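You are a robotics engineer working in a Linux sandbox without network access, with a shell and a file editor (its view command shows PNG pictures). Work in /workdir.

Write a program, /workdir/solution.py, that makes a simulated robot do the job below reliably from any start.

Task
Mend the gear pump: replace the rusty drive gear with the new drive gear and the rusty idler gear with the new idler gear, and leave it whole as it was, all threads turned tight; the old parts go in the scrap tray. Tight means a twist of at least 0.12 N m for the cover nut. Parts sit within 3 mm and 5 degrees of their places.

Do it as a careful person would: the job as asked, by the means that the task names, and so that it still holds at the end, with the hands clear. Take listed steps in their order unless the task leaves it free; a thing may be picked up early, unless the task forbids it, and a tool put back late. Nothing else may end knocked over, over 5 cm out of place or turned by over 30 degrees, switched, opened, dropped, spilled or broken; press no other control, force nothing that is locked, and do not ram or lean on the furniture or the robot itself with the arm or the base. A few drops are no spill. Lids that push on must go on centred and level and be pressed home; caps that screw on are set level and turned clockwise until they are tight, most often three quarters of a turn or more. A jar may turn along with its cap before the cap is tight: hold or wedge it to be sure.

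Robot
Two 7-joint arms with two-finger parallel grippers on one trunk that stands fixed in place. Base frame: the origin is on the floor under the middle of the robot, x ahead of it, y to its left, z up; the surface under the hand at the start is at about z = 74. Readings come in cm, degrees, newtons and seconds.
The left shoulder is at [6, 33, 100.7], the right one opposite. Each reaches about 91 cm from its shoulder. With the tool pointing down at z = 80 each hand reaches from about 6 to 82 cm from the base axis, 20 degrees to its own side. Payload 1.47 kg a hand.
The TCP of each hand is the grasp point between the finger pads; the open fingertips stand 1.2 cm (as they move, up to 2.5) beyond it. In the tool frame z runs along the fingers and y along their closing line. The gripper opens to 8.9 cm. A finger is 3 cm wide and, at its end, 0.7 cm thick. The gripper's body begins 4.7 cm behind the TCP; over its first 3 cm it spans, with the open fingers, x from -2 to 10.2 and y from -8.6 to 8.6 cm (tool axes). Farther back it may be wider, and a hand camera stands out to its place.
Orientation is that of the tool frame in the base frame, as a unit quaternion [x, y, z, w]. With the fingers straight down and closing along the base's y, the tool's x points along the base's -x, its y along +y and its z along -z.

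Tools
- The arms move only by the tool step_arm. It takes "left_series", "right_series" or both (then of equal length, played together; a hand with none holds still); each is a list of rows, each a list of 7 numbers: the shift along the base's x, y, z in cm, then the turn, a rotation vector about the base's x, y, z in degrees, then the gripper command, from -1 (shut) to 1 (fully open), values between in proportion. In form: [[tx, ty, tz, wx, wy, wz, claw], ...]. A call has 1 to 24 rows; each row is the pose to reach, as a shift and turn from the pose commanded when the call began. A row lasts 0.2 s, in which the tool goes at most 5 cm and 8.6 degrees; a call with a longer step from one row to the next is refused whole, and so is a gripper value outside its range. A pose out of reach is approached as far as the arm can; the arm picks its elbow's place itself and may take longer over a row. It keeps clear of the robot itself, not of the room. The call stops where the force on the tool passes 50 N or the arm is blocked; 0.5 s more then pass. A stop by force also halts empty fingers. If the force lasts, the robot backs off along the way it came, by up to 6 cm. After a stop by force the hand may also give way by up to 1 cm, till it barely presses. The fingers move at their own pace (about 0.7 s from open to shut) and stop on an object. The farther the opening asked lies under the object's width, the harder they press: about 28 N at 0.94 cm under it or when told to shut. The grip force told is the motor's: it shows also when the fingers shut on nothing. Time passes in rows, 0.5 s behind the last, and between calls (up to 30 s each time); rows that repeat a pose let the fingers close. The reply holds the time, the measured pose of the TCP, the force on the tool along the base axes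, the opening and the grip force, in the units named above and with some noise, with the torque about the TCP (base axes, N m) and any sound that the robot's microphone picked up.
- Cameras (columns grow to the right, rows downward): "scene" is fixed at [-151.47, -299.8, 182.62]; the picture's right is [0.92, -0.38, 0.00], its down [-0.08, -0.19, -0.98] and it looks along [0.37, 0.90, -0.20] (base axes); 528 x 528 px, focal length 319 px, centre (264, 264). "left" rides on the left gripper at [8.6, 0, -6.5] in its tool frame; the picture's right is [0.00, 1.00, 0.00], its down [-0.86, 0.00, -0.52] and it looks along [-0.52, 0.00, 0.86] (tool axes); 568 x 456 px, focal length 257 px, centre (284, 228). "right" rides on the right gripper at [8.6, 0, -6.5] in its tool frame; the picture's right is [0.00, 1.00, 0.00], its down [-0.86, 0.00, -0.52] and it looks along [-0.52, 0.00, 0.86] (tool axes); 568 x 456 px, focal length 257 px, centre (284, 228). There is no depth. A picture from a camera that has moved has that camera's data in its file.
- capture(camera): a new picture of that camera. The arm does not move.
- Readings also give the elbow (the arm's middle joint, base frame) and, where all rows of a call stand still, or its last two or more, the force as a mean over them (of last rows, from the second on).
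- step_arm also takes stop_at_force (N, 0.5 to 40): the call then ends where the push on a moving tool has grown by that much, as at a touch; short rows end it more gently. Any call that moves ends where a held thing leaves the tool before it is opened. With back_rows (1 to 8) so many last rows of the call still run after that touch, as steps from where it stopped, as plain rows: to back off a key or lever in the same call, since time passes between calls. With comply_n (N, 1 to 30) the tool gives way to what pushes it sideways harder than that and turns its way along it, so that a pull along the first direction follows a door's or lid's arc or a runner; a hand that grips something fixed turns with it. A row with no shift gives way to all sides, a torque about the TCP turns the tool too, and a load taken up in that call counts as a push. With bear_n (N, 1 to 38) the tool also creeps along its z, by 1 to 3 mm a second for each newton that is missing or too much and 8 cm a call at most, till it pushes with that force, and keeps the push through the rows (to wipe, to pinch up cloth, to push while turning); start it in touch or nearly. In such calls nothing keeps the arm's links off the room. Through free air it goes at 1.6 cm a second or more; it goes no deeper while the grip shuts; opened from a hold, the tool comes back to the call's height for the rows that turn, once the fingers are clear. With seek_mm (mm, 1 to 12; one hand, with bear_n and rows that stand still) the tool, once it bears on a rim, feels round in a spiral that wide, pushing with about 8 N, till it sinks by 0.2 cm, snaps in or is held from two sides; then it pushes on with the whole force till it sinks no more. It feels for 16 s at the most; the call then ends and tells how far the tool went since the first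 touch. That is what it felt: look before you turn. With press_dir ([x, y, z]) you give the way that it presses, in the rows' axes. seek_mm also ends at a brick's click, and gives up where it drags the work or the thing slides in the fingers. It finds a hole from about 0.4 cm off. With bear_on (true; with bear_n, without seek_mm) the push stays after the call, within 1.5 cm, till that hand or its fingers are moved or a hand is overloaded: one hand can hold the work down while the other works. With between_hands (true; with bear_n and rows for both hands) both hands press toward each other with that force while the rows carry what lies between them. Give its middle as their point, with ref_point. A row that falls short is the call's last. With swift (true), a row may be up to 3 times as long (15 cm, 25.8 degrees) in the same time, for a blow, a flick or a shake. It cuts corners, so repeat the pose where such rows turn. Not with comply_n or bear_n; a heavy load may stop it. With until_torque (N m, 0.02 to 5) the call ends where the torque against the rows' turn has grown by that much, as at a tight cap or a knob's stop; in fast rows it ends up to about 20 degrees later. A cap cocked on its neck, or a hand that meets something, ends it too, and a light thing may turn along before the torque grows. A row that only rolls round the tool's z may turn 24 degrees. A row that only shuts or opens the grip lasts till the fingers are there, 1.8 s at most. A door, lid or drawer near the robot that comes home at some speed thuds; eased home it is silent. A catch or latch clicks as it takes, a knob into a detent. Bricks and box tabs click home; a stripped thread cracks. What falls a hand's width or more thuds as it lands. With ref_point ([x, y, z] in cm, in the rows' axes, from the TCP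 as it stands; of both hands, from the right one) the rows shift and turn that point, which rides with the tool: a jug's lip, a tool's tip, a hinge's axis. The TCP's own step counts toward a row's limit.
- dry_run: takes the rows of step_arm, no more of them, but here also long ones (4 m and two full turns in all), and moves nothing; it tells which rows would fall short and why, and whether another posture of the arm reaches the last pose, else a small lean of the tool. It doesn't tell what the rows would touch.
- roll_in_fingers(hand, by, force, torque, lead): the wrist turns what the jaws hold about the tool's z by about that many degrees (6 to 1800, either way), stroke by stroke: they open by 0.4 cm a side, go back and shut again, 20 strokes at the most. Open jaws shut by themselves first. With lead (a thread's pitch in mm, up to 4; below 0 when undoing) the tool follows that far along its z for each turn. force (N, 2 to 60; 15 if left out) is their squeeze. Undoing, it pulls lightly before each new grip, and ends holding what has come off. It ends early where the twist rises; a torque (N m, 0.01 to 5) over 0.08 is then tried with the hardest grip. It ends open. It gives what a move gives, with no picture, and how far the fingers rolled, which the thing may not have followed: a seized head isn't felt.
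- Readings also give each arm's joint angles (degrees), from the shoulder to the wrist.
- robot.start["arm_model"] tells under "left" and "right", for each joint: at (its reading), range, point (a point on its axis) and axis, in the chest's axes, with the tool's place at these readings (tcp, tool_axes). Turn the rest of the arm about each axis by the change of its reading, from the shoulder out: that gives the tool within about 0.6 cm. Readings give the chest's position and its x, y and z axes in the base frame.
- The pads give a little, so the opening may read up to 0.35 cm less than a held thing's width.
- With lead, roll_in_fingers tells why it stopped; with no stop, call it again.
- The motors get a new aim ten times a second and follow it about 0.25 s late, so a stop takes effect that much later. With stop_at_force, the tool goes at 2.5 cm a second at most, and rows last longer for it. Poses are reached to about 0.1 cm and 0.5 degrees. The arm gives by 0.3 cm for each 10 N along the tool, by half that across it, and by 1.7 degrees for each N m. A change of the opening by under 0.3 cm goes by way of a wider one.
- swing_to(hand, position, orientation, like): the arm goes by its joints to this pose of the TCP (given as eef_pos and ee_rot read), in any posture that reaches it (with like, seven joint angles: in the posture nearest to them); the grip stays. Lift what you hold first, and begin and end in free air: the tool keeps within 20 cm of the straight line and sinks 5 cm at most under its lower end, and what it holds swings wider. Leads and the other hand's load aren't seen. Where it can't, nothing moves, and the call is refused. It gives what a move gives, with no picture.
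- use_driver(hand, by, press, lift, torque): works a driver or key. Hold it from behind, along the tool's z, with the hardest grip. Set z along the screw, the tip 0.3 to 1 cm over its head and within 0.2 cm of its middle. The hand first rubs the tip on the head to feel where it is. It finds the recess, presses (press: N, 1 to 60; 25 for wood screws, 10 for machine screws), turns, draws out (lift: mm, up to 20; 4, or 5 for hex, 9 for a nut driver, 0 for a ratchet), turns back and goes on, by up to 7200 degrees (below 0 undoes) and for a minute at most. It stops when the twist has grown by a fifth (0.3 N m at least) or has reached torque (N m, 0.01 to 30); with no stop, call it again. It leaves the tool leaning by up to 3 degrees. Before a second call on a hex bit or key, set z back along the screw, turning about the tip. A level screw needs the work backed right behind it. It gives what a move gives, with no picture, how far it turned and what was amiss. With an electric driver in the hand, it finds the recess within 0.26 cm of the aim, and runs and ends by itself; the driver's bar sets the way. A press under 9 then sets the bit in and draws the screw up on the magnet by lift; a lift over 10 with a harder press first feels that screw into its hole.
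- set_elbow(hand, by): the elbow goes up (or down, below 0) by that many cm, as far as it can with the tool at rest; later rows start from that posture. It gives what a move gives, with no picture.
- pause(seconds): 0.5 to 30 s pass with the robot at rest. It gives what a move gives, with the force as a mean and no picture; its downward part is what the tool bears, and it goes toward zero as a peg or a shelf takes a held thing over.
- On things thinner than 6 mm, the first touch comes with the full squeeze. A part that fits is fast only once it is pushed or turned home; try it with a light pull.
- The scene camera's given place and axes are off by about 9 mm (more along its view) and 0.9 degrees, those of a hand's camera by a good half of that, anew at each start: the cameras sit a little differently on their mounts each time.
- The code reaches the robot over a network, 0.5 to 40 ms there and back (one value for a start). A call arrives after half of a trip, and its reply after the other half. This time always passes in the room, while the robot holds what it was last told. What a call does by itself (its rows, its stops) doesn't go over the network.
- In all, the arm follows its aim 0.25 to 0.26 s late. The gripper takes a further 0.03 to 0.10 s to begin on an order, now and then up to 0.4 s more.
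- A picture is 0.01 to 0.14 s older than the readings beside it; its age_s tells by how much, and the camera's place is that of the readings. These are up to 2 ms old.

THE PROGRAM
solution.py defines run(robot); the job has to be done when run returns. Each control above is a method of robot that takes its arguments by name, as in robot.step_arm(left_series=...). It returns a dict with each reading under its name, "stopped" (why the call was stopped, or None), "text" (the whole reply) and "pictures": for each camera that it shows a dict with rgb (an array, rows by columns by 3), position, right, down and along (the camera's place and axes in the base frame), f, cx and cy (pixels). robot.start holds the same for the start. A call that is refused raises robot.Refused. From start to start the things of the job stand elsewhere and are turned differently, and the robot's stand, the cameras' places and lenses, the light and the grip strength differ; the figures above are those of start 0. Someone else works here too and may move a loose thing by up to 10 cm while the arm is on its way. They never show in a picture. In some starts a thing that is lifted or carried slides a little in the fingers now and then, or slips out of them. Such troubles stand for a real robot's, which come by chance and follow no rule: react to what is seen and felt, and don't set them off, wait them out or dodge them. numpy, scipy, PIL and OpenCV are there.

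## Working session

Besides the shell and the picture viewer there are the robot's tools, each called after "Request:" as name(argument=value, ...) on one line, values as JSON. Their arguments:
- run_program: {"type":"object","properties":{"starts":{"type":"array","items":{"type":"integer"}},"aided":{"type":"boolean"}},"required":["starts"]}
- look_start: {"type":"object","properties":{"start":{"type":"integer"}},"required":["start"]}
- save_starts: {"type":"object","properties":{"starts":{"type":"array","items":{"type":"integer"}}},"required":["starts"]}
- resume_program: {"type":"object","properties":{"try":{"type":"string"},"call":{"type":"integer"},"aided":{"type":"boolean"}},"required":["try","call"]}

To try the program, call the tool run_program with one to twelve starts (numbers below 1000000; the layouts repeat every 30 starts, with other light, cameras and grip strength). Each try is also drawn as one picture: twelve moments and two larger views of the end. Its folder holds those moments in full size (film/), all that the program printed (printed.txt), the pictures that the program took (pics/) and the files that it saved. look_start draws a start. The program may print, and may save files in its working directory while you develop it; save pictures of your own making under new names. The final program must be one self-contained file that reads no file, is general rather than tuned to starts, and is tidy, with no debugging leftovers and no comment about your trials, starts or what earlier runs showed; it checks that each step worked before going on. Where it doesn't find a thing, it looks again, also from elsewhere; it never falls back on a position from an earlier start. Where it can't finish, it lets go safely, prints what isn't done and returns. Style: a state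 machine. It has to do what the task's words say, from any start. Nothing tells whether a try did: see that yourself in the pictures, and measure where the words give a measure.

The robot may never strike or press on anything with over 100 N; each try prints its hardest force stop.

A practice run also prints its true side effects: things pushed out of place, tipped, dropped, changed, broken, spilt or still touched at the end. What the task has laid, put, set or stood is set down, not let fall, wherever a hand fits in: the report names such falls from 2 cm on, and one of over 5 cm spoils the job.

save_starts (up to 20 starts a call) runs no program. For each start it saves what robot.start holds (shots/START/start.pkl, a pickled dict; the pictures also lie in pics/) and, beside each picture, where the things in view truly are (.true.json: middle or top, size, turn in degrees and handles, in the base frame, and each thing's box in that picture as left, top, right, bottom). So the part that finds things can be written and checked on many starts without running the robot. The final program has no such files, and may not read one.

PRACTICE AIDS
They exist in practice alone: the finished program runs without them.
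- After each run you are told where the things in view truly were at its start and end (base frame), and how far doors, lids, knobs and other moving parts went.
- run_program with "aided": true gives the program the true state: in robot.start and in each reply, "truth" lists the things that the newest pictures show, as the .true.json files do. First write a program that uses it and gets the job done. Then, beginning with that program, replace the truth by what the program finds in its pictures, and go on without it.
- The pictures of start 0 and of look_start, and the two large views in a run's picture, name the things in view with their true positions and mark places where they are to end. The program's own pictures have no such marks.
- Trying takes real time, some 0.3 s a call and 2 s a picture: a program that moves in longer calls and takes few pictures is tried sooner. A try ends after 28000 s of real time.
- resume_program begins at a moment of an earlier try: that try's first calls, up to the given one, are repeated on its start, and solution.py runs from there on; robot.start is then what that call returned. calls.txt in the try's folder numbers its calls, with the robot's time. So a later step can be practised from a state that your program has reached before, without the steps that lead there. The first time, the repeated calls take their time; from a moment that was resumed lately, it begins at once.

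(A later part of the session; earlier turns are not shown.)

```bash
cd /workdir/dev; ls -la; cat build.sh; wc -l p*.py dbg.py fake.py; cat p0_head.py p1_models.py
```

```text
total 284
drwxr-xr-x 2 agent agent  4096 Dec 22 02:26 .
drwxr-xr-x 8 agent agent  4096 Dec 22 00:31 ..
-rw-r--r-- 1 agent agent   222 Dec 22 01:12 a1.py
-rw-r--r-- 1 agent agent   292 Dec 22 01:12 a2.py
-rw-r--r-- 1 agent agent   479 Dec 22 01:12 a3.py
-rw-r--r-- 1 agent agent  2145 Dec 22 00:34 ba.py
-rwxr-xr-x 1 agent agent   460 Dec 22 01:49 build.sh
-rw-r--r-- 1 agent agent  2782 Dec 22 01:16 cal.pkl
-rw-r--r-- 1 agent agent  6341 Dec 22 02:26 dbg.py
-rw-r--r-- 1 agent agent   669 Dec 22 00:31 e1.py
-rw-r--r-- 1 agent agent  1137 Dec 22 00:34 e2.py
-rw-r--r-- 1 agent agent  2761 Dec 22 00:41 e3.py
-rw-r--r-- 1 agent agent  1768 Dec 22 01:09 e4.py
-rw-r--r-- 1 agent agent  2591 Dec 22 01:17 e5.py
-rw-r--r-- 1 agent agent   684 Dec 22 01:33 e6.py
-rw-r--r-- 1 agent agent  5203 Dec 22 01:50 fake.py
-rw-r--r-- 1 agent agent  3776 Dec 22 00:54 geo.py
-rw-r--r-- 1 agent agent  2085 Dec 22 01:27 k1.pkl
-rw-r--r-- 1 agent agent  2310 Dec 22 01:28 k18.pkl
-rw-r--r-- 1 agent agent  2910 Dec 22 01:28 k23.pkl
-rw-r--r-- 1 agent agent  2760 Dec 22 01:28 k27.pkl
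-rw-r--r-- 1 agent agent  2910 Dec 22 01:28 k28.pkl
-rw-r--r-- 1 agent agent  2235 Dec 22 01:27 k37.pkl
-rw-r--r-- 1 agent agent  3060 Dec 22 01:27 k70.pkl
-rw-r--r-- 1 agent agent  2235 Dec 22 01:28 k8.pkl
-rw-r--r-- 1 agent agent 41776 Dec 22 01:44 layouts.pkl
-rw-r--r-- 1 agent agent  2851 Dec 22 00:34 lib0.py
-rw-r--r-- 1 agent agent   726 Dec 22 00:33 mont.py
-rw-r--r-- 1 agent agent  1202 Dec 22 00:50 ortho.py
-rw-r--r-- 1 agent agent  2016 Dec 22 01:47 p0_head.py
-rw-r--r-- 1 agent agent 11140 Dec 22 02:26 p1_models.py
-rw-r--r-- 1 agent agent 10233 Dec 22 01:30 p2_vision.py
-rw-r--r-- 1 agent agent  9269 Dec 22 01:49 p3_find.py
-rw-r--r-- 1 agent agent 11343 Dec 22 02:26 p4_hand.py
-rw-r--r-- 1 agent agent  6801 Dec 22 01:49 p5_scene.py
-rw-r--r-- 1 agent agent 22169 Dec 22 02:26 p6_job.py
-rw-r--r-- 1 agent agent   880 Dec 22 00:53 t1.py
-rw-r--r-- 1 agent agent   637 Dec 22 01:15 t2.py
-rw-r--r-- 1 agent agent   841 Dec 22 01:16 t3.py
-rw-r--r-- 1 agent agent   678 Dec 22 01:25 t4.py
-rw-r--r-- 1 agent agent  1052 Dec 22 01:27 t5.py
-rw-r--r-- 1 agent agent  1029 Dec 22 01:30 t6.py
-rw-r--r-- 1 agent agent  1070 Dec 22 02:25 tr.py
-rw-r--r-- 1 agent agent  2992 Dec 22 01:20 tv.py
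-rw-r--r-- 1 agent agent  1304 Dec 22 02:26 x1.py
#!/bin/bash
# usage: build.sh [final|dev] [state.b64] [extra.py]
cd /workdir/dev
cat p0_head.py p1_models.py p2_vision.py p3_find.py p4_hand.py p5_scene.py p6_job.py > ../solution.py
if [ "$1" != final ]; then cat dbg.py >> ../solution.py
  [ -n "$2" ] && [ "$2" != - ] && echo "BLOB='$(cat $2)'" >> ../solution.py
  [ -n "$3" ] && cat $3 >> ../solution.py
fi
cd /tmp && python3 -c "exec(compile(open('/workdir/solution.py').read(),'s','exec'))" && echo built
   83 p0_head.py
  220 p1_models.py
  210 p2_vision.py
  168 p3_find.py
  249 p4_hand.py
  121 p5_scene.py
  462 p6_job.py
   96 dbg.py
   77 fake.py
 1686 total
"""Mend the gear pump: swap both rusty gears for the new ones and close it up again.

Lengths are in cm, angles in degrees, forces in newtons. A pose is a 4 x 4 matrix.
"""
from collections import namedtuple
from functools import cached_property, lru_cache

import cv2
import numpy as np
from scipy import ndimage
from scipy.optimize import least_squares
from scipy.spatial.transform import Rotation

# ------------------------------------------------------------------ geometry

X, Y, Z = np.eye(3)


def unit(v):
    v = np.asarray(v, float)
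    return v / np.maximum(np.linalg.norm(v, axis=-1, keepdims=True), 1e-9)


def rot(vector):
    return Rotation.from_rotvec(vector, degrees=True).as_matrix()


def rotvec(matrix):
    return Rotation.from_matrix(matrix[:3, :3]).as_rotvec(degrees=True)


def pose(place=(0, 0, 0), turn=np.eye(3)):
    out = np.eye(4)
    out[:3, :3], out[:3, 3] = turn, place
    return out


def inv(p):
    return pose(-p[:3, :3].T @ p[:3, 3], p[:3, :3].T)


def apply(p, points):
    return np.asarray(points, float) @ p[:3, :3].T + p[:3, 3]


def shifted(p, by):
    return pose(p[:3, 3] + by, p[:3, :3])


def nudged(p, step):
    """Shift and turn a pose about its own origin, along the axes of its parent frame."""
    return pose(p[:3, 3] + step[:3], rot(step[3:6]) @ p[:3, :3])


def spun(p, angle):
    """Turn a pose about its own z axis."""
    return p @ pose(turn=rot(Z * angle))


def heading(v):
    return float(np.degrees(np.arctan2(v[1], v[0])))


def compass(angle):
    return np.array([np.cos(np.radians(angle)), np.sin(np.radians(angle)), 0.0])


def angle_between(a, b):
    return float(np.degrees(np.arccos(np.clip(unit(a) @ unit(b), -1, 1))))


def wrap(angle, period=360.0):
    return (angle + period / 2) % period - period / 2


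def flat_distance(a, b):
    return float(np.hypot(a[0] - b[0], a[1] - b[1]))


def swing(a, b):
    """The smallest rotation that takes direction a to direction b."""
    return rot(unit(np.cross(a, b)) * angle_between(a, b))


# -------------------------------------------------------------- part models

def circle(radius, x=0.0, y=0.0, corners=36):
    a = np.linspace(0, 2 * np.pi, corners, endpoint=False)
    return np.c_[x + radius * np.cos(a), y + radius * np.sin(a)]


def rectangle(x0, x1, y0, y1):
    return np.array([[x0, y0], [x1, y0], [x1, y1], [x0, y1]], float)


def hull(*outlines):
    return cv2.convexHull(np.vstack(outlines).astype(np.float32))[:, 0].astype(float)


def outward(outline):
    side = np.roll(outline, -1, 0) - outline
    return unit(np.c_[side[:, 1], -side[:, 0]])


def resample(outline, spacing):
    """Evenly spaced points along a closed outline, with its direction at each."""
    loop = np.vstack([outline, outline[:1]])
    run = np.r_[0, np.cumsum(np.linalg.norm(np.diff(loop, axis=0), axis=1))]
    count = max(8, round(run[-1] / spacing))
    at = (np.arange(count) + 0.5) * run[-1] / count

    def along(s):
        return np.c_[np.interp(s % run[-1], run, loop[:, 0]), np.interp(s % run[-1], run, loop[:, 1])]

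    chord = along(at + 0.07) - along(at - 0.07)
    straight = np.linalg.norm(chord, axis=1) > 0.125
    return along(at)[straight], unit(chord)[straight]


class Prism:
    """An outline with holes, drawn out along z. Height zero makes it a painted mark."""
    CELL = 0.02

    def __init__(self, outline, z0, z1, holes=(), spacing=0.25, creased=False, rims=(0, 1)):
        self.outline, self.z0, self.z1, self.creased, self.spacing = outline, z0, z1, creased, spacing
        self.normals = outward(outline)
        self.envelope = cv2.approxPolyDP(hull(outline).astype(np.float32), 0.04, True)[:, 0].astype(float)
        self.facets = outward(self.envelope)
        rims = [(resample(o, spacing), z) for o in (outline, *holes) for z in {(z0, z1)[k] for k in rims}]
        self.points = np.vstack([np.c_[p, np.full(len(p), z)] for (p, _), z in rims])
        self.tangents = np.vstack([np.c_[t, np.zeros(len(t))] for (_, t), _ in rims])
        self.corner = outline.min(0) - 0.1
        size = np.ceil((outline.max(0) + 0.1 - self.corner) / self.CELL).astype(int)
        filled = np.zeros(size[::-1], np.uint8)
        for shape, value in [(outline, 1)] + [(h, 0) for h in holes]:
            cv2.fillPoly(filled, [np.round((shape - self.corner) / self.CELL).astype(np.int32)], value)
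        self.solid = cv2.erode(filled, np.ones((5, 5), np.uint8)) > 0

    @property
    def corners(self):
        return np.array([(x, y, z) for x, y in self.envelope for z in (self.z0, self.z1)])

    def distance(self, points):
        """About how far points lie outside the prism's envelope."""
        aside = (points[:, :2] @ self.facets.T - (self.facets * self.envelope).sum(1)).max(1)
        above = np.maximum(self.z0 - points[:, 2], points[:, 2] - self.z1)
        return np.hypot(aside.clip(0), above.clip(0)) + np.maximum(aside, above).clip(None, 0)

    def edges(self, eye):
        facing = np.einsum("ij,ij->i", self.normals, eye[:2] - self.outline) > 0
        upright = self.outline if self.creased else self.outline[facing != np.roll(facing, 1)]
        levels = np.arange(self.z0 + 0.15, self.z1 - 0.1, max(self.spacing, 0.25))
        sides = np.c_[np.repeat(upright, len(levels), 0), np.tile(levels, len(upright))]
        return np.vstack([self.points, sides]), np.vstack([self.tangents, np.tile(Z, (len(sides), 1))])

    def hides(self, points, eye):
        hidden = np.zeros(len(points), bool)
        if self.z1 - self.z0 < 0.08:
            return hidden
        ray = eye - points
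        ray[np.abs(ray) < 1e-6] = 1e-6
        low = np.r_[self.corner, self.z0 + 0.03]
        high = np.r_[self.outline.max(0), self.z1 - 0.03]
        a, b = (low - points) / ray, (high - points) / ray
        enter = np.minimum(a, b).max(1).clip(0, None)
        leave = np.maximum(a, b).min(1).clip(None, 1)
        k = np.flatnonzero(enter < leave)
        steps = enter[k, None] + (leave - enter)[k, None] * np.linspace(0.0, 1.0, 24)
        cells = ((points[k, None, :2] + steps[..., None] * ray[k, None, :2] - self.corner) / self.CELL + 0.5)
        cells = cells.astype(int).clip(0, np.array(self.solid.shape[::-1]) - 1)
        hidden[k] = self.solid[cells[..., 1], cells[..., 0]].any(1)
        return hidden


class Model:
    """A rigid part made of prisms. Screens hide edges but show none of their own.

    With elbow_room, edges of different prisms that look closer than so many pixels are left out.
    The hands keep clear of its solids, by an extra margin where its pose is only roughly known.
    """

    def __init__(self, prisms, screens=(), elbow_room=0.0, solids=(), margin=0.0):
        self.prisms, self.screens, self.elbow_room, self.margin = list(prisms), list(screens), elbow_room, margin
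        self.solids = list(solids) or [p for p in self.prisms + self.screens if p.z1 > p.z0]
        self.corners = np.vstack([p.corners for p in self.solids])

    def gap(self, points, limit):
        """How near the points come to the part, if that is less than the limit."""
        reach = limit + self.margin
        near = points[((points > self.corners.min(0) - reach) & (points < self.corners.max(0) + reach)).all(1)]
        return min([reach] + [p.distance(near).min() for p in self.solids if len(near)]) - self.margin

    def hides(self, points, eye):
        return np.any([p.hides(points, eye) for p in self.prisms + self.screens], axis=0)

    def edges(self, eye, focal):
        parts = [p.edges(eye) for p in self.prisms]
        points, tangents = map(np.vstack, zip(*parts))
        seen = ~self.hides(points, eye)
        if self.elbow_room:
            owner = np.concatenate([np.full(len(p), k) for k, (p, _) in enumerate(parts)])[seen]
            rays, runs = unit(points[seen] - eye), tangents[seen]
            gaps = focal * (rays[:, None] - rays[None])
            aside = np.abs(np.einsum("ijk,ik->ij", gaps, unit(np.cross(rays, runs))))
            near = (aside < self.elbow_room) & (np.linalg.norm(gaps, axis=2) < 2 * self.elbow_room)
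            seen[seen] = ~(near & (owner[:, None] != owner[None])).any(1)
        return points[seen], tangents[seen]


STUD_Y, BORE_Y = 5.8, 1.8
DECK_Z, STUD_Z = 6.5, 10.3
PLATE_H, COVER_H, NUT_H = 0.8, 1.6, 1.5
LID_Z = DECK_Z + PLATE_H + COVER_H
NUT_FLATS, PITCH = 1.7, 0.15
SHAFT_R, TEETH_R, TEETH_H, JOURNAL = 0.7, 2.05, 2.0, 2.9
FLANGE_W = 5.6
TRAY_H, TRAY_FLOOR = 3.45, 0.4


def flange(grown=0.0):
    """The outline that the pump's body, wear plate and cover share."""
    return hull(*(circle(r + grown, 0, s * y, 72)
                  for r, y in ((FLANGE_W / 2, BORE_Y), (1.3, STUD_Y)) for s in (1, -1)))


FLANGE = flange()
HEXAGON = circle(NUT_FLATS / np.sqrt(3), corners=6)
STUD_HOLES = [circle(0.63, 0, s * STUD_Y) for s in (1, -1)]
TOOTH = [(1.42, 0.19), (1.62, 0.21), (1.80, 0.19), (1.94, 0.14), (TEETH_R, 0.08)]
TEETH = np.array([(rot(Z * 30 * k) @ [np.sqrt(r * r - w * w), w, 0])[:2] for k in range(12)
                  for r, w in [(r, -w) for r, w in TOOTH] + TOOTH[::-1]])


def gear_model(foot, top, ends=True):
    """The origin is the middle of the teeth; z runs to the end that is up in the pump."""
    shafts = [Prism(circle(SHAFT_R), z0, z1, spacing=0.2, rims=rims)
              for z0, z1, rims in ((0.1 - foot, -TEETH_H / 2, [1]), (TEETH_H / 2, top - 0.1, [0]))]
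    tips = [Prism(circle(SHAFT_R - 0.05), z, z, spacing=0.2) for z in (0.05 - foot, top - 0.05) if ends]
    return Model([Prism(TEETH, -TEETH_H / 2, TEETH_H / 2, spacing=0.2), *shafts, *tips])


def pump_model():
    """The closed pump. The origin is on the bench, and y runs from the idler to the drive gear."""
    marks = [circle(0.48, x, y) for x in (-4.1, 4.1) for y in (-7.59, 7.59)]
    marks += [circle(0.76, -4.01, 2.07), rectangle(-4.73, -3.48, 3.13, 6.6)]
    return Model([Prism(rectangle(-4.92, 4.92, -8.46, 8.46), 0, 0, spacing=0.5),
                  Prism(rectangle(-5, 5, -8.49, 8.49), 0.92, 0.92, spacing=0.7),
                  *(Prism(m, 1.02, 1.02, spacing=0.3) for m in marks),
                  Prism(FLANGE, 1.0, 1.0, spacing=0.5),
                  Prism(flange(-0.04), LID_Z - 0.09, LID_Z - 0.09, spacing=0.4),
                  Prism(circle(1.02, 0, BORE_Y), LID_Z + 0.5, LID_Z + 0.5)],
                 [Prism(rectangle(-4.92, 4.92, -8.46, 8.46), 0, 0.92), Prism(flange(-0.03), 1.0, LID_Z - 0.1),
                  Prism(rectangle(-4.2, 4.2, -1.1, 1.1), 4.3, 6.45),
                  Prism(circle(0.8, 0, BORE_Y), LID_Z, LID_Z + 2.3),
                  *(Prism(circle(1.1, 0, s * STUD_Y), LID_Z, LID_Z + NUT_H) for s in (1, -1))], elbow_room=3.0)


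def body_model():
    """The pump without its loose parts."""
    pockets = [circle(2.2, 0, s * BORE_Y) for s in (1, -1)]
    return Model([Prism(FLANGE, DECK_Z - TEETH_H, DECK_Z, pockets)],
                 [Prism(FLANGE, 1.0, DECK_Z - TEETH_H), Prism(rectangle(-5, 5, -8.5, 8.5), 0, 1.0),
                  Prism(rectangle(-4.2, 4.2, -1.1, 1.1), 4.3, 6.45),
                  *(Prism(circle(0.5, 0, s * STUD_Y), DECK_Z, STUD_Z) for s in (1, -1))])


def leaflet_model():
    """The leaflet's board, with x running up from the middle of its lower edge."""
    panels = [rectangle(x0, x1, y, y + 10.1) for x0, x1 in ((0.85, 14.0), (14.0, 27.3))
              for y in (-20.2, -10.1, 0.0, 10.1)]
    marks = panels[::2] + [rectangle(4.0, 9.3, -19.8, -10.7), rectangle(0.1, 29.7, -21, 21)]
    return Model([Prism(m, 0, 0, spacing=0.8) for m in marks],
                 solids=[Prism(marks[-1], -5, 0), Prism(rectangle(2.5, 20, -21, 21), -17.5, -5)], margin=0.8)


def tray_model():
    rim = hull(*(circle(1.0, x, y) for x in (-5.45, 5.45) for y in (-7.9, 7.9)))
    walls = [rectangle(x, x + 0.4, -9, 9) for x in (-6.5, 6.1)] + [rectangle(-6.5, 6.5, y, y + 0.4) for y in (-9, 8.6)]
    return Model([Prism(rim, TRAY_H, TRAY_H, spacing=0.5), Prism(rim, 0, 0, spacing=1.0)],
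                 [Prism(w, 0, TRAY_H - 0.05) for w in walls] + [Prism(rim, 0, TRAY_FLOOR)], margin=0.1)


GEAR_TOP = {"drive": 5.6, "idler": 2.9}
GEAR_FOOT = TEETH_H / 2 + JOURNAL
MODELS = {
    "pump": pump_model(),
    "body": body_model(),
    "drive": gear_model(GEAR_FOOT, GEAR_TOP["drive"]),
    "idler": gear_model(GEAR_FOOT, GEAR_TOP["idler"]),
    "gear": gear_model(GEAR_TOP["idler"], GEAR_TOP["idler"], ends=False),
    "tray": tray_model(),
    "rack": Model([Prism(rectangle(-2.8, 2.8, -11.35, 11.35), 0, 3.5,
                         [circle(0.8, 0, y) for y in (-8.25, -2.75, 2.75, 8.25)], spacing=0.6, creased=True)],
                  [Prism(rectangle(-1, 1, -13.2, 13.2), 0, 0.4)], margin=0.1),
    "leaflet": leaflet_model(),
    "nut": Model([Prism(0.976 * HEXAGON, 0.035, NUT_H - 0.035, [circle(0.53)], spacing=0.15, creased=True)],
                 solids=[Prism(HEXAGON, 0, NUT_H)]),
    "plate": Model([Prism(FLANGE, 0, PLATE_H, STUD_HOLES + [circle(0.83, 0, s * BORE_Y) for s in (1, -1)])]),
    "cover": Model([Prism(FLANGE, 0, COVER_H, STUD_HOLES),
                    Prism(circle(1.05, 0, BORE_Y), COVER_H + 0.5, COVER_H + 0.5, spacing=0.15),
                    Prism(circle(1.03, 0, -BORE_Y), COVER_H + 0.1, COVER_H + 0.1)]),
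}
```

```bash
cd /workdir/dev; cat p2_vision.py p3_find.py
```

```text
# ------------------------------------------------------------------- vision

CAMERA = pose((8.64, -0.03, -6.52), np.array([[0, 1, 0], [-0.856, 0, -0.517], [-0.517, 0, 0.856]]).T)
CAMERA[:3, :3] = rot(rotvec(CAMERA))


def fingertip(opening):
    """How far the fingertips stand beyond the tool's grasp point."""
    return float(np.interp(opening, [0, 2, 4, 5, 6, 7, 8, 8.9], [2.47, 2.5, 2.41, 2.29, 2.11, 1.88, 1.58, 1.24]))


def sample(image, uv):
    uv = np.asarray(uv, np.float32)
    flat = uv.reshape(-1, 2)
    padded = np.zeros((-(-max(len(flat), 1) // 256) * 256, 2), np.float32)
    padded[:len(flat)] = flat
    out = cv2.remap(image, padded.reshape(-1, 256, 2), None, cv2.INTER_LINEAR, borderMode=cv2.BORDER_REPLICATE)
    return out.reshape(-1, *image.shape[2:])[:len(flat)].reshape(*uv.shape[:-1], *image.shape[2:])


class Mount:
    """How a hand camera truly sits, relative to the place that the robot reports for it."""

    def __init__(self):
        self.error = np.eye(4)
        self.known = False


class View:
    """One picture of a hand camera."""
    BINS = 8

    def __init__(self, picture, mount, opening):
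        self.rgb = np.ascontiguousarray(picture["rgb"])
        self.smooth = cv2.GaussianBlur(self.rgb.astype(np.float32), (0, 0), 0.7)
        self.focal = picture["f"]
        self.centre = np.array([picture["cx"], picture["cy"]]) - 0.5
        axes = np.array([picture["right"], picture["down"], picture["along"]]).T
        self.reported = pose(picture["position"], rot(rotvec(axes)))
        self.tool = self.reported @ inv(CAMERA)
        self.mount, self.opening = mount, opening
        self.open_sky = self._beside_fingers()
        self._responses = {}
        red, green, blue = np.moveaxis(np.log(cv2.GaussianBlur(self.smooth, (0, 0), 0.8) + 8), 2, 0)
        self.warmth, self.purple = red - blue, red + blue - 2 * green
        self.smooth *= 160 / max(np.percentile(self.smooth[..., 1][self.open_sky > 0], 70), 60)

    @property
    def camera(self):
        return self.reported @ self.mount.error

    def pixels(self, points):
        """Where points given in the camera's frame lie in the picture."""
        return self.focal * points[..., :2] / np.maximum(points[..., 2:], 0.5) + self.centre

    def project(self, points):
        return self.pixels(apply(inv(self.camera), points))

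    def cast(self, uv, level):
        """Where the rays through pixels meet a level plane."""
        uv = np.asarray(uv, float)
        rays = np.concatenate([(uv - self.centre) / self.focal, np.ones((*uv.shape[:-1], 1))], -1)
        rays = rays @ self.camera[:3, :3].T
        eye = self.camera[:3, 3]
        return eye + rays * (level - eye[2]) / np.minimum(rays[..., 2:], -0.05)

    def usable(self, uv):
        return sample(self.open_sky, uv) > 0

    def _beside_fingers(self):
        mask = np.full(self.rgb.shape[:2], 255, np.uint8)
        to_camera = inv(CAMERA @ self.mount.error)
        for block in finger_blocks(self.opening):
            corners = self.pixels(apply(to_camera, block))
            cv2.fillConvexPoly(mask, np.round(hull(corners)).astype(np.int32), 0)
        mask[[0, -1]], mask[:, [0, -1]], mask[-14:] = 0, 0, 0
        margin = 7 if self.mount.known else 21
        return (cv2.erode(mask, np.ones((margin, margin), np.uint8)) > 0).astype(np.uint8)

    @cached_property
    def wood(self):
        """The pixels that have the colour of the bench top."""
        likely = (self.open_sky > 0) & (self.warmth > 0.35) & (np.abs(self.purple) < 0.3)
        if not likely.any():
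            return likely
        warmth, purple = np.median(self.warmth[likely]), np.median(self.purple[likely])
        like = (self.warmth > 0.7 * warmth) & (np.abs(self.purple - purple * self.warmth / warmth) < 0.16)
        return like & (self.open_sky > 0)

    def covered(self, things, margin):
        """The pixels that lie on or near these things."""
        mask = np.zeros(self.rgb.shape[:2], np.uint8)
        for model, where in things:
            for solid in model.solids:
                uv = self.project(apply(where, solid.corners))
                cv2.fillConvexPoly(mask, np.round(hull(uv)).astype(np.int32), 1)
        return cv2.dilate(mask, np.ones((2 * margin + 1, 2 * margin + 1), np.uint8)) > 0

    def responses(self, blur):
        """For each edge direction, how much a pixel looks like it lies on such an edge (0 on average)."""
        if blur not in self._responses:
            gx, gy = (cv2.Sobel(self.smooth, cv2.CV_32F, *d, scale=0.125) for d in ((1, 0), (0, 1)))
            xx, yy, xy = (gx * gx).sum(2), (gy * gy).sum(2), (gx * gy).sum(2)
            twice = np.arctan2(2 * xy, xx - yy)
            strength = np.sqrt(xx + yy)
            strength = strength ** 2 / (strength ** 2 + 7.0 ** 2) * self.open_sky
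            maps = []
            for k in range(self.BINS):
                agree = np.cos(twice - 2 * np.pi * k / self.BINS)
                maps.append(cv2.GaussianBlur((strength * agree).astype(np.float32), (0, 0), blur))
            self._responses[blur] = np.stack(maps)
        return self._responses[blur]

    def outline(self, model, placed, others=()):
        """The model's visible edge points, with their pixels and the edge's normal there."""
        to_camera = inv(self.camera) @ placed
        points, tangents = model.edges(inv(to_camera)[:3, 3], self.focal)
        seen = apply(to_camera, points)[:, 2] > 2
        for other, where in others:
            local = inv(where) @ placed
            seen &= ~other.hides(apply(local, points), apply(inv(where), self.camera[:3, 3]))
        uv = self.pixels(apply(to_camera, points))
        run = unit(self.pixels(apply(to_camera, points + 0.01 * tangents)) - uv)
        return points[seen], uv[seen], np.c_[-run[seen, 1], run[seen, 0]]

    def nearest_edges(self, uv, normals, reach):
        """Along each normal, the offset of the best edge within reach, and its quality from 0 to 1."""
        s = np.arange(-reach - 1.0, reach + 1.01, 0.5)
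        across = np.c_[-normals[:, 1], normals[:, 0]]
        line = uv[:, None] + s[None, :, None] * normals[:, None]
        left, middle, right = (sample(self.smooth, line + k * across[:, None]) for k in (-1, 0, 1))
        profile = (left + middle + right) / 3
        slope = np.linalg.norm(profile[:, 2:] - profile[:, :-2], axis=2)
        skew = np.linalg.norm(right - left, axis=2)[:, 2:-2] / 2
        before, here, after = slope[:, :-2], slope[:, 1:-1], slope[:, 2:]
        quality = here ** 2 / (here ** 2 + 6.0 ** 2 + 4 * skew ** 2) * ((here >= before) & (here > after))
        worth = quality * here ** 0.25 * np.exp(-0.5 * (s[2:-2] / (0.7 * reach)) ** 2)
        k, best = np.arange(len(uv)), worth.argmax(1)
        bend = np.minimum(before[k, best] - 2 * here[k, best] + after[k, best], -1e-6)
        offset = s[2:-2][best] + (0.25 * (before[k, best] - after[k, best]) / bend).clip(-0.25, 0.25)
        return offset, quality[k, best] * self.usable(uv) * self.usable(uv + offset[:, None] * normals)


def finger_blocks(opening):
    """Convex blocks that enclose each finger and its links, in the tool's frame."""
    gap, tip = opening / 2, fingertip(opening)
    sections = [[(gap, gap + 0.6, 1.1, tip), (gap, gap + 0.65, 1.5, tip - 0.7), (gap, gap + 0.7, 1.5, tip - 5.6)],
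                [(gap + 0.5, gap + 1.15, 1.2, tip - 1.7), (gap + 0.5, gap + 1.3, 1.2, tip - 5.6)],
                [(gap + 0.7, gap + 1.8, 1.4, tip - 4.5), (gap + 0.5, gap + 2.2, 1.4, tip - 5.6),
                 (1.2 + 0.33 * gap, 0.45 * gap + 5.6, 1.4, -6.5)]]
    return [np.array([(sx * x, side * y, z) for y0, y1, x, z in section for y in (y0, y1) for sx in (1, -1)])
            for section in sections for side in (1, -1)]


def adjust(model, views, place, slack, reaches, others=(), first=0.0):
    """Find the numbers q for which the model at place(q, view) lies on the pictures' edges.

    slack tells how far each number may be from 0. Returns q and the share of edges that agree.
    """
    slack = np.asarray(slack, float)
    q = np.zeros(len(slack)) + first
    steps = np.diag(np.minimum(slack, 1.0) * 1e-3)
    for reach in reaches:
        matches = []
        for view in views:
            points, uv, normals = view.outline(model, place(q, view), others)
            offset, quality = view.nearest_edges(uv, normals, reach)
            k = quality > 0.15
            matches.append((view, points[k], uv[k] + offset[k, None] * normals[k], normals[k], quality[k]))

        def misses(at):
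            return np.concatenate([((v.pixels(apply(inv(v.camera) @ place(at, v), p)) - goal) * n).sum(1)
                                   for v, p, goal, n, _ in matches])

        quality = np.concatenate([m[4] for m in matches])
        miss = misses(q)
        slopes = np.stack([(misses(q + d) - miss) / d.sum() for d in steps], 1)
        change = np.zeros(len(q))
        for _ in range(4):
            weight = quality / (1 + ((miss + slopes @ change) / (0.3 * reach)) ** 2) ** 2
            normal = slopes.T @ (slopes * weight[:, None]) + np.diag(slack ** -2.0)
            change = -np.linalg.solve(normal, slopes.T @ (weight * miss) + q / slack ** 2)
        q = q + change
    return q, agreement(model, views, lambda view: place(q, view), others)


def agreement(model, views, place, others=()):
    """The share of the model's visible edges that the pictures confirm."""
    good, count = 0.0, 0.0
    for view in views:
        _, uv, normals = view.outline(model, place(view), others)
        offset, quality = view.nearest_edges(uv, normals, 2.0)
        good += (quality * np.exp(-0.5 * (offset / 0.9) ** 2)).sum()
        count += view.usable(uv).sum() + 0.1 * len(uv)
    return good / max(count, 20.0)


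FREE = (1.0, 1.0, 1.0, 10.0, 10.0, 10.0)
LEVEL = (1.0, 1.0, 0.02, 0.05, 0.05, 10.0)


def fit(model, views, start, slack=FREE, reaches=(4, 3, 2, 2, 1.5), others=(), held=False):
    """Refine a part's pose: in the base frame, or in the tool's frame if it is held."""
    def place(q, view):
        return view.tool @ nudged(start, q) if held else nudged(start, q)

    q, score = adjust(model, views, place, slack, reaches, others)
    return nudged(start, q), score


# ----------------------------------------------------------- finding things

def search(model, views, starts, radius, step, blur, others=(), plane=(X, Y)):
    """Slide the model over a grid round each start pose; the best pose for each, best first."""
    span = np.arange(-round(radius / step), round(radius / step) + 1) * step
    grid = np.array([(x, y) for x in span for y in span if np.hypot(x, y) <= radius + 1e-6]) @ np.array(plane)
    found = []
    for start in starts:
        total = np.zeros(len(grid))
        for view in views:
            points, _, normals = view.outline(model, start, others)
            thin = slice(None, None, 1 + len(points) // 160)
            to_camera = inv(view.camera)
            local = apply(to_camera @ start, points[thin]).astype(np.float32)
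            uv = view.pixels(local + (grid @ to_camera[:3, :3].T).astype(np.float32)[:, None])
            maps = view.responses(blur)
            u, v = (np.rint(uv[..., k]).clip(0, maps.shape[2 - k] - 1).astype(int) for k in (0, 1))
            bins = np.rint(np.arctan2(normals[thin, 1], normals[thin, 0]) / np.pi * view.BINS).astype(int)
            total += maps[bins % view.BINS, v, u].sum(1) * thin.step / np.sqrt(len(points) + 20)
        found.append((total.max(), shifted(start, grid[total.argmax()])))
    return [p for _, p in sorted(found, key=lambda f: -f[0])]


def home_in(model, views, starts, radius, slack=LEVEL):
    """Search a large thing coarsely, then finely; returns its pose and the agreement."""
    found = []
    for rough in search(model, views, starts, radius, 0.8, 3.5)[:3]:
        near = [nudged(rough, np.r_[0, 0, 0, Z * a]) for a in (-6, -3, 0, 3, 6)]
        found.append(fit(model, views, search(model, views, near, 1.5, 0.3, 2.0)[0], slack, (6, 4, 3, 2, 2)))
    return max(found, key=lambda f: f[1])


def find_pump(view, level):
    """Poses for the pump, from green patches that have bench round them, each with a score."""
    green = cv2.morphologyEx(((view.purple < -0.2) & ~view.wood & (view.open_sky > 0)).astype(np.uint8),
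                             cv2.MORPH_OPEN, np.ones((2, 2)))
    _, _, stats, middles = cv2.connectedComponentsWithStats(green)
    ring = np.c_[circle(11.0), np.zeros(36)]
    found, tried = [], []
    for k in 1 + np.argsort(-stats[1:, cv2.CC_STAT_AREA])[:30]:
        spot = view.cast(middles[k], level + 3.5) - Z * 3.5
        among_wood = sample(view.wood.astype(np.uint8), view.project(spot + ring)).mean()
        if among_wood > 0.35 and len(tried) < 4 and all(flat_distance(spot, s) > 4 for s in tried):
            tried.append(spot)
            starts = [pose(spot + Z * z, rot(Z * yaw)) for yaw in range(0, 360, 15) for z in (-0.6, 0.6)]
            where, score = home_in(MODELS["pump"], [view], starts, 6.5, (1, 1, 0.5, 0.5, 0.5, 10))
            found.append((pose(np.r_[where[:2, 3], level], rot(Z * heading(where[:3, 0]))), score))
    return found


def find_fixture(name, views, centre, radius):
    """Find the tray, the rack or the leaflet; returns its pose and the agreement."""
    yaws, tilt = (range(-42, 43, 6), -63) if name == "leaflet" else (range(-90, 90, 9), 0)
    return home_in(MODELS[name], views, [pose(centre, rot(Z * yaw) @ rot(Y * tilt)) for yaw in yaws], radius)


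BENCH_X, BENCH_Y = np.arange(20, 95, 0.5), np.arange(-55, 55, 0.5)


def bench_grid(level):
    return np.stack([*np.meshgrid(BENCH_X, BENCH_Y, indexing="ij"), np.full((len(BENCH_X), len(BENCH_Y)), level)], -1)


def bare_bench(views, level):
    """For each cell of the bench grid, how far the pictures show bare wood all round it."""
    grid = bench_grid(level)
    bare = np.any([sample(ndimage.binary_erosion(v.wood, iterations=2).astype(np.uint8), v.project(grid))
                   for v in views], axis=0)
    return 0.5 * ndimage.distance_transform_edt(np.pad(bare, 1))[1:-1, 1:-1]


def strangers(views, known, level):
    """Spots on the bench where a small thing shows that isn't one of the known ones, plainest first."""
    grid, masks = bench_grid(level), []
    for view in views:
        sees = (view.open_sky > 0) & ~view.covered(known, 3)
        odd = cv2.morphologyEx((sees & ~view.wood).astype(np.uint8), cv2.MORPH_OPEN, np.ones((2, 2)))
        _, labels, stats, middles = cv2.connectedComponentsWithStats(odd)
        scale = np.linalg.norm(view.cast(middles, level + 3) - view.camera[:3, 3], axis=1) / view.focal
        small = (stats[:, 2:4].max(1) * scale < 18) & (scale < 0.25)
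        sees &= (odd == 0) | small[labels]
        masks.append(np.dstack([sees & (odd > 0), sees]).astype(np.float32))
    strength = np.zeros(grid.shape[:2])
    for height in (1.0, 2.2, 3.6, 4.8):
        total = sum(sample(m, v.project(grid + Z * height)) for v, m in zip(views, masks))
        odd, seen = np.moveaxis(cv2.GaussianBlur(total, (0, 0), 1.8), 2, 0)
        strength = np.maximum(strength, odd / (seen + 1.5))
    regions, _ = ndimage.label(bare_bench(views, level) > 1.0)
    cells = np.argwhere(regions == 1 + np.bincount(regions.ravel(), minlength=2)[1:].argmax())
    strength *= cv2.fillConvexPoly(np.zeros(regions.shape, np.uint8), hull(cells[:, ::-1]).astype(np.int32), 1)
    peaks = np.argwhere((strength == ndimage.maximum_filter(strength, 13)) & (strength > 0.15))
    spots = []
    for i, j in sorted(peaks, key=lambda p: -strength[tuple(p)]):
        if all(flat_distance(grid[i, j], s) > 3 for s in spots):
            spots.append(grid[i, j])
    return spots


def resting(model, turn, spot):
    """The pose of a part so turned that rests on the level of the spot."""
    return pose(spot - Z * (model.corners @ turn[2]).min(), turn)


def evidence(model, views, placed, others):
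    """How much more the pictures confirm of a part's edges than chance would."""
    total = 0.0
    for view in views:
        _, uv, normals = view.outline(model, placed, others)
        offset, quality = view.nearest_edges(uv, normals, 2.5)
        total += (quality * np.exp(-0.5 * (offset / 1.3) ** 2) - 0.3 * view.usable(uv)).sum()
    return total


def find_gear(views, spot, radius, others):
    """Search a gear near a spot, standing, leaning or lying; returns its kind, its pose and the agreement."""
    core, turned_over = MODELS["gear"], pose(turn=rot(Y * 180))
    standing = [pose(spot + Z * GEAR_FOOT, rot(Z * phase)) for phase in range(0, 30, 6)]
    lying = [pose(spot + Z * height, rot(Z * yaw) @ rot(Y * tilt) @ rot(Z * 15))
             for tilt, height, end in ((58, 2.2, 360), (73, 2.2, 360), (90, 2.0, 180)) for yaw in range(0, end, 15)]
    found = [fit(core, views, p, LEVEL, others=others) for p in search(core, views, standing, radius, 0.2, 1.3)[:2]]
    for rough in search(core, views, lying, radius, 0.3, 1.6)[:8]:
        near = [nudged(rough, np.r_[0, 0, 0, Z * a]) @ pose(turn=rot(Z * phase))
                for a in (-5, 0, 5) for phase in (-10, 0, 10)]
        found.append(fit(core, views, search(core, views, near, 0.6, 0.15, 1.3, others)[0], others=others))
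    best = max(found, key=lambda f: f[1])[0]
    stands = best[2, 2] > 0.99
    ways = []
    for kind in GEAR_TOP:
        for start in [best] if stands else [best, best @ turned_over]:
            place, score = fit(MODELS[kind], views, start, LEVEL if stands else FREE, (2, 2, 1.5), others)
            sunk = max(0.0, spot[2] - 0.3 - apply(place, MODELS[kind].corners)[:, 2].min())
            ways.append((evidence(MODELS[kind], views, place, others) - 100 * sunk, kind, place, score))
    return max(ways, key=lambda way: way[0])[1:]


def find_flat_part(kind, views, spot, radius, others):
    """Search a nut, the plate or the cover lying flat near a spot; returns its pose and the agreement."""
    model = MODELS[kind]
    if kind != "nut":
        return home_in(model, views, [pose(spot, rot(Z * yaw)) for yaw in range(0, 360, 10)], radius + 6)
    starts = search(model, views, [pose(spot, rot(Z * yaw)) for yaw in range(0, 60, 10)], radius, 0.15, 1.3, others)
    return max((fit(model, views, p, LEVEL, others=others) for p in starts[:2]), key=lambda f: f[1])


def calibrate(views, pump):
    """Work out a camera's mount from pictures of the closed pump; returns the pump's pose and the agreement."""
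    model, mount = MODELS["pump"], views[0].mount
    slack = np.array([0.5, 0.5, 0.8, 1, 1, 1, 1, 1, 0.3, 0.01, 0.01, 5])
    corners = np.array([(x, y, z) for x in (-3, 3) for y in (-7, 7) for z in (0, 8)], float)
    mount.error = np.eye(4)

    def place(q, view):
        return view.camera @ inv(view.camera @ nudged(np.eye(4), q[:6])) @ nudged(pump, q[6:])

    seen = []
    for view in views:
        starts = search(model, [view], [shifted(pump, Z * z) for z in (-1.2, -0.6, 0, 0.6, 1.2)], 2.0, 0.2, 2.0)
        looks, _ = max((fit(model, [view], p, reaches=(6, 4, 3, 2, 2)) for p in starts[:3]), key=lambda f: f[1])
        seen.append(view.project(apply(looks, corners)))

    def misses(q):
        return np.r_[np.ravel([v.project(apply(place(q, v), corners)) - uv for v, uv in zip(views, seen)]), q / slack]

    first = least_squares(misses, np.zeros(12), loss="cauchy").x
    q, score = adjust(model, views, place, slack, (4, 3, 2, 2, 1.5, 1.5), first=first)
    mount.error = nudged(np.eye(4), q[:6])
    return nudged(pump, q[6:]), score
```

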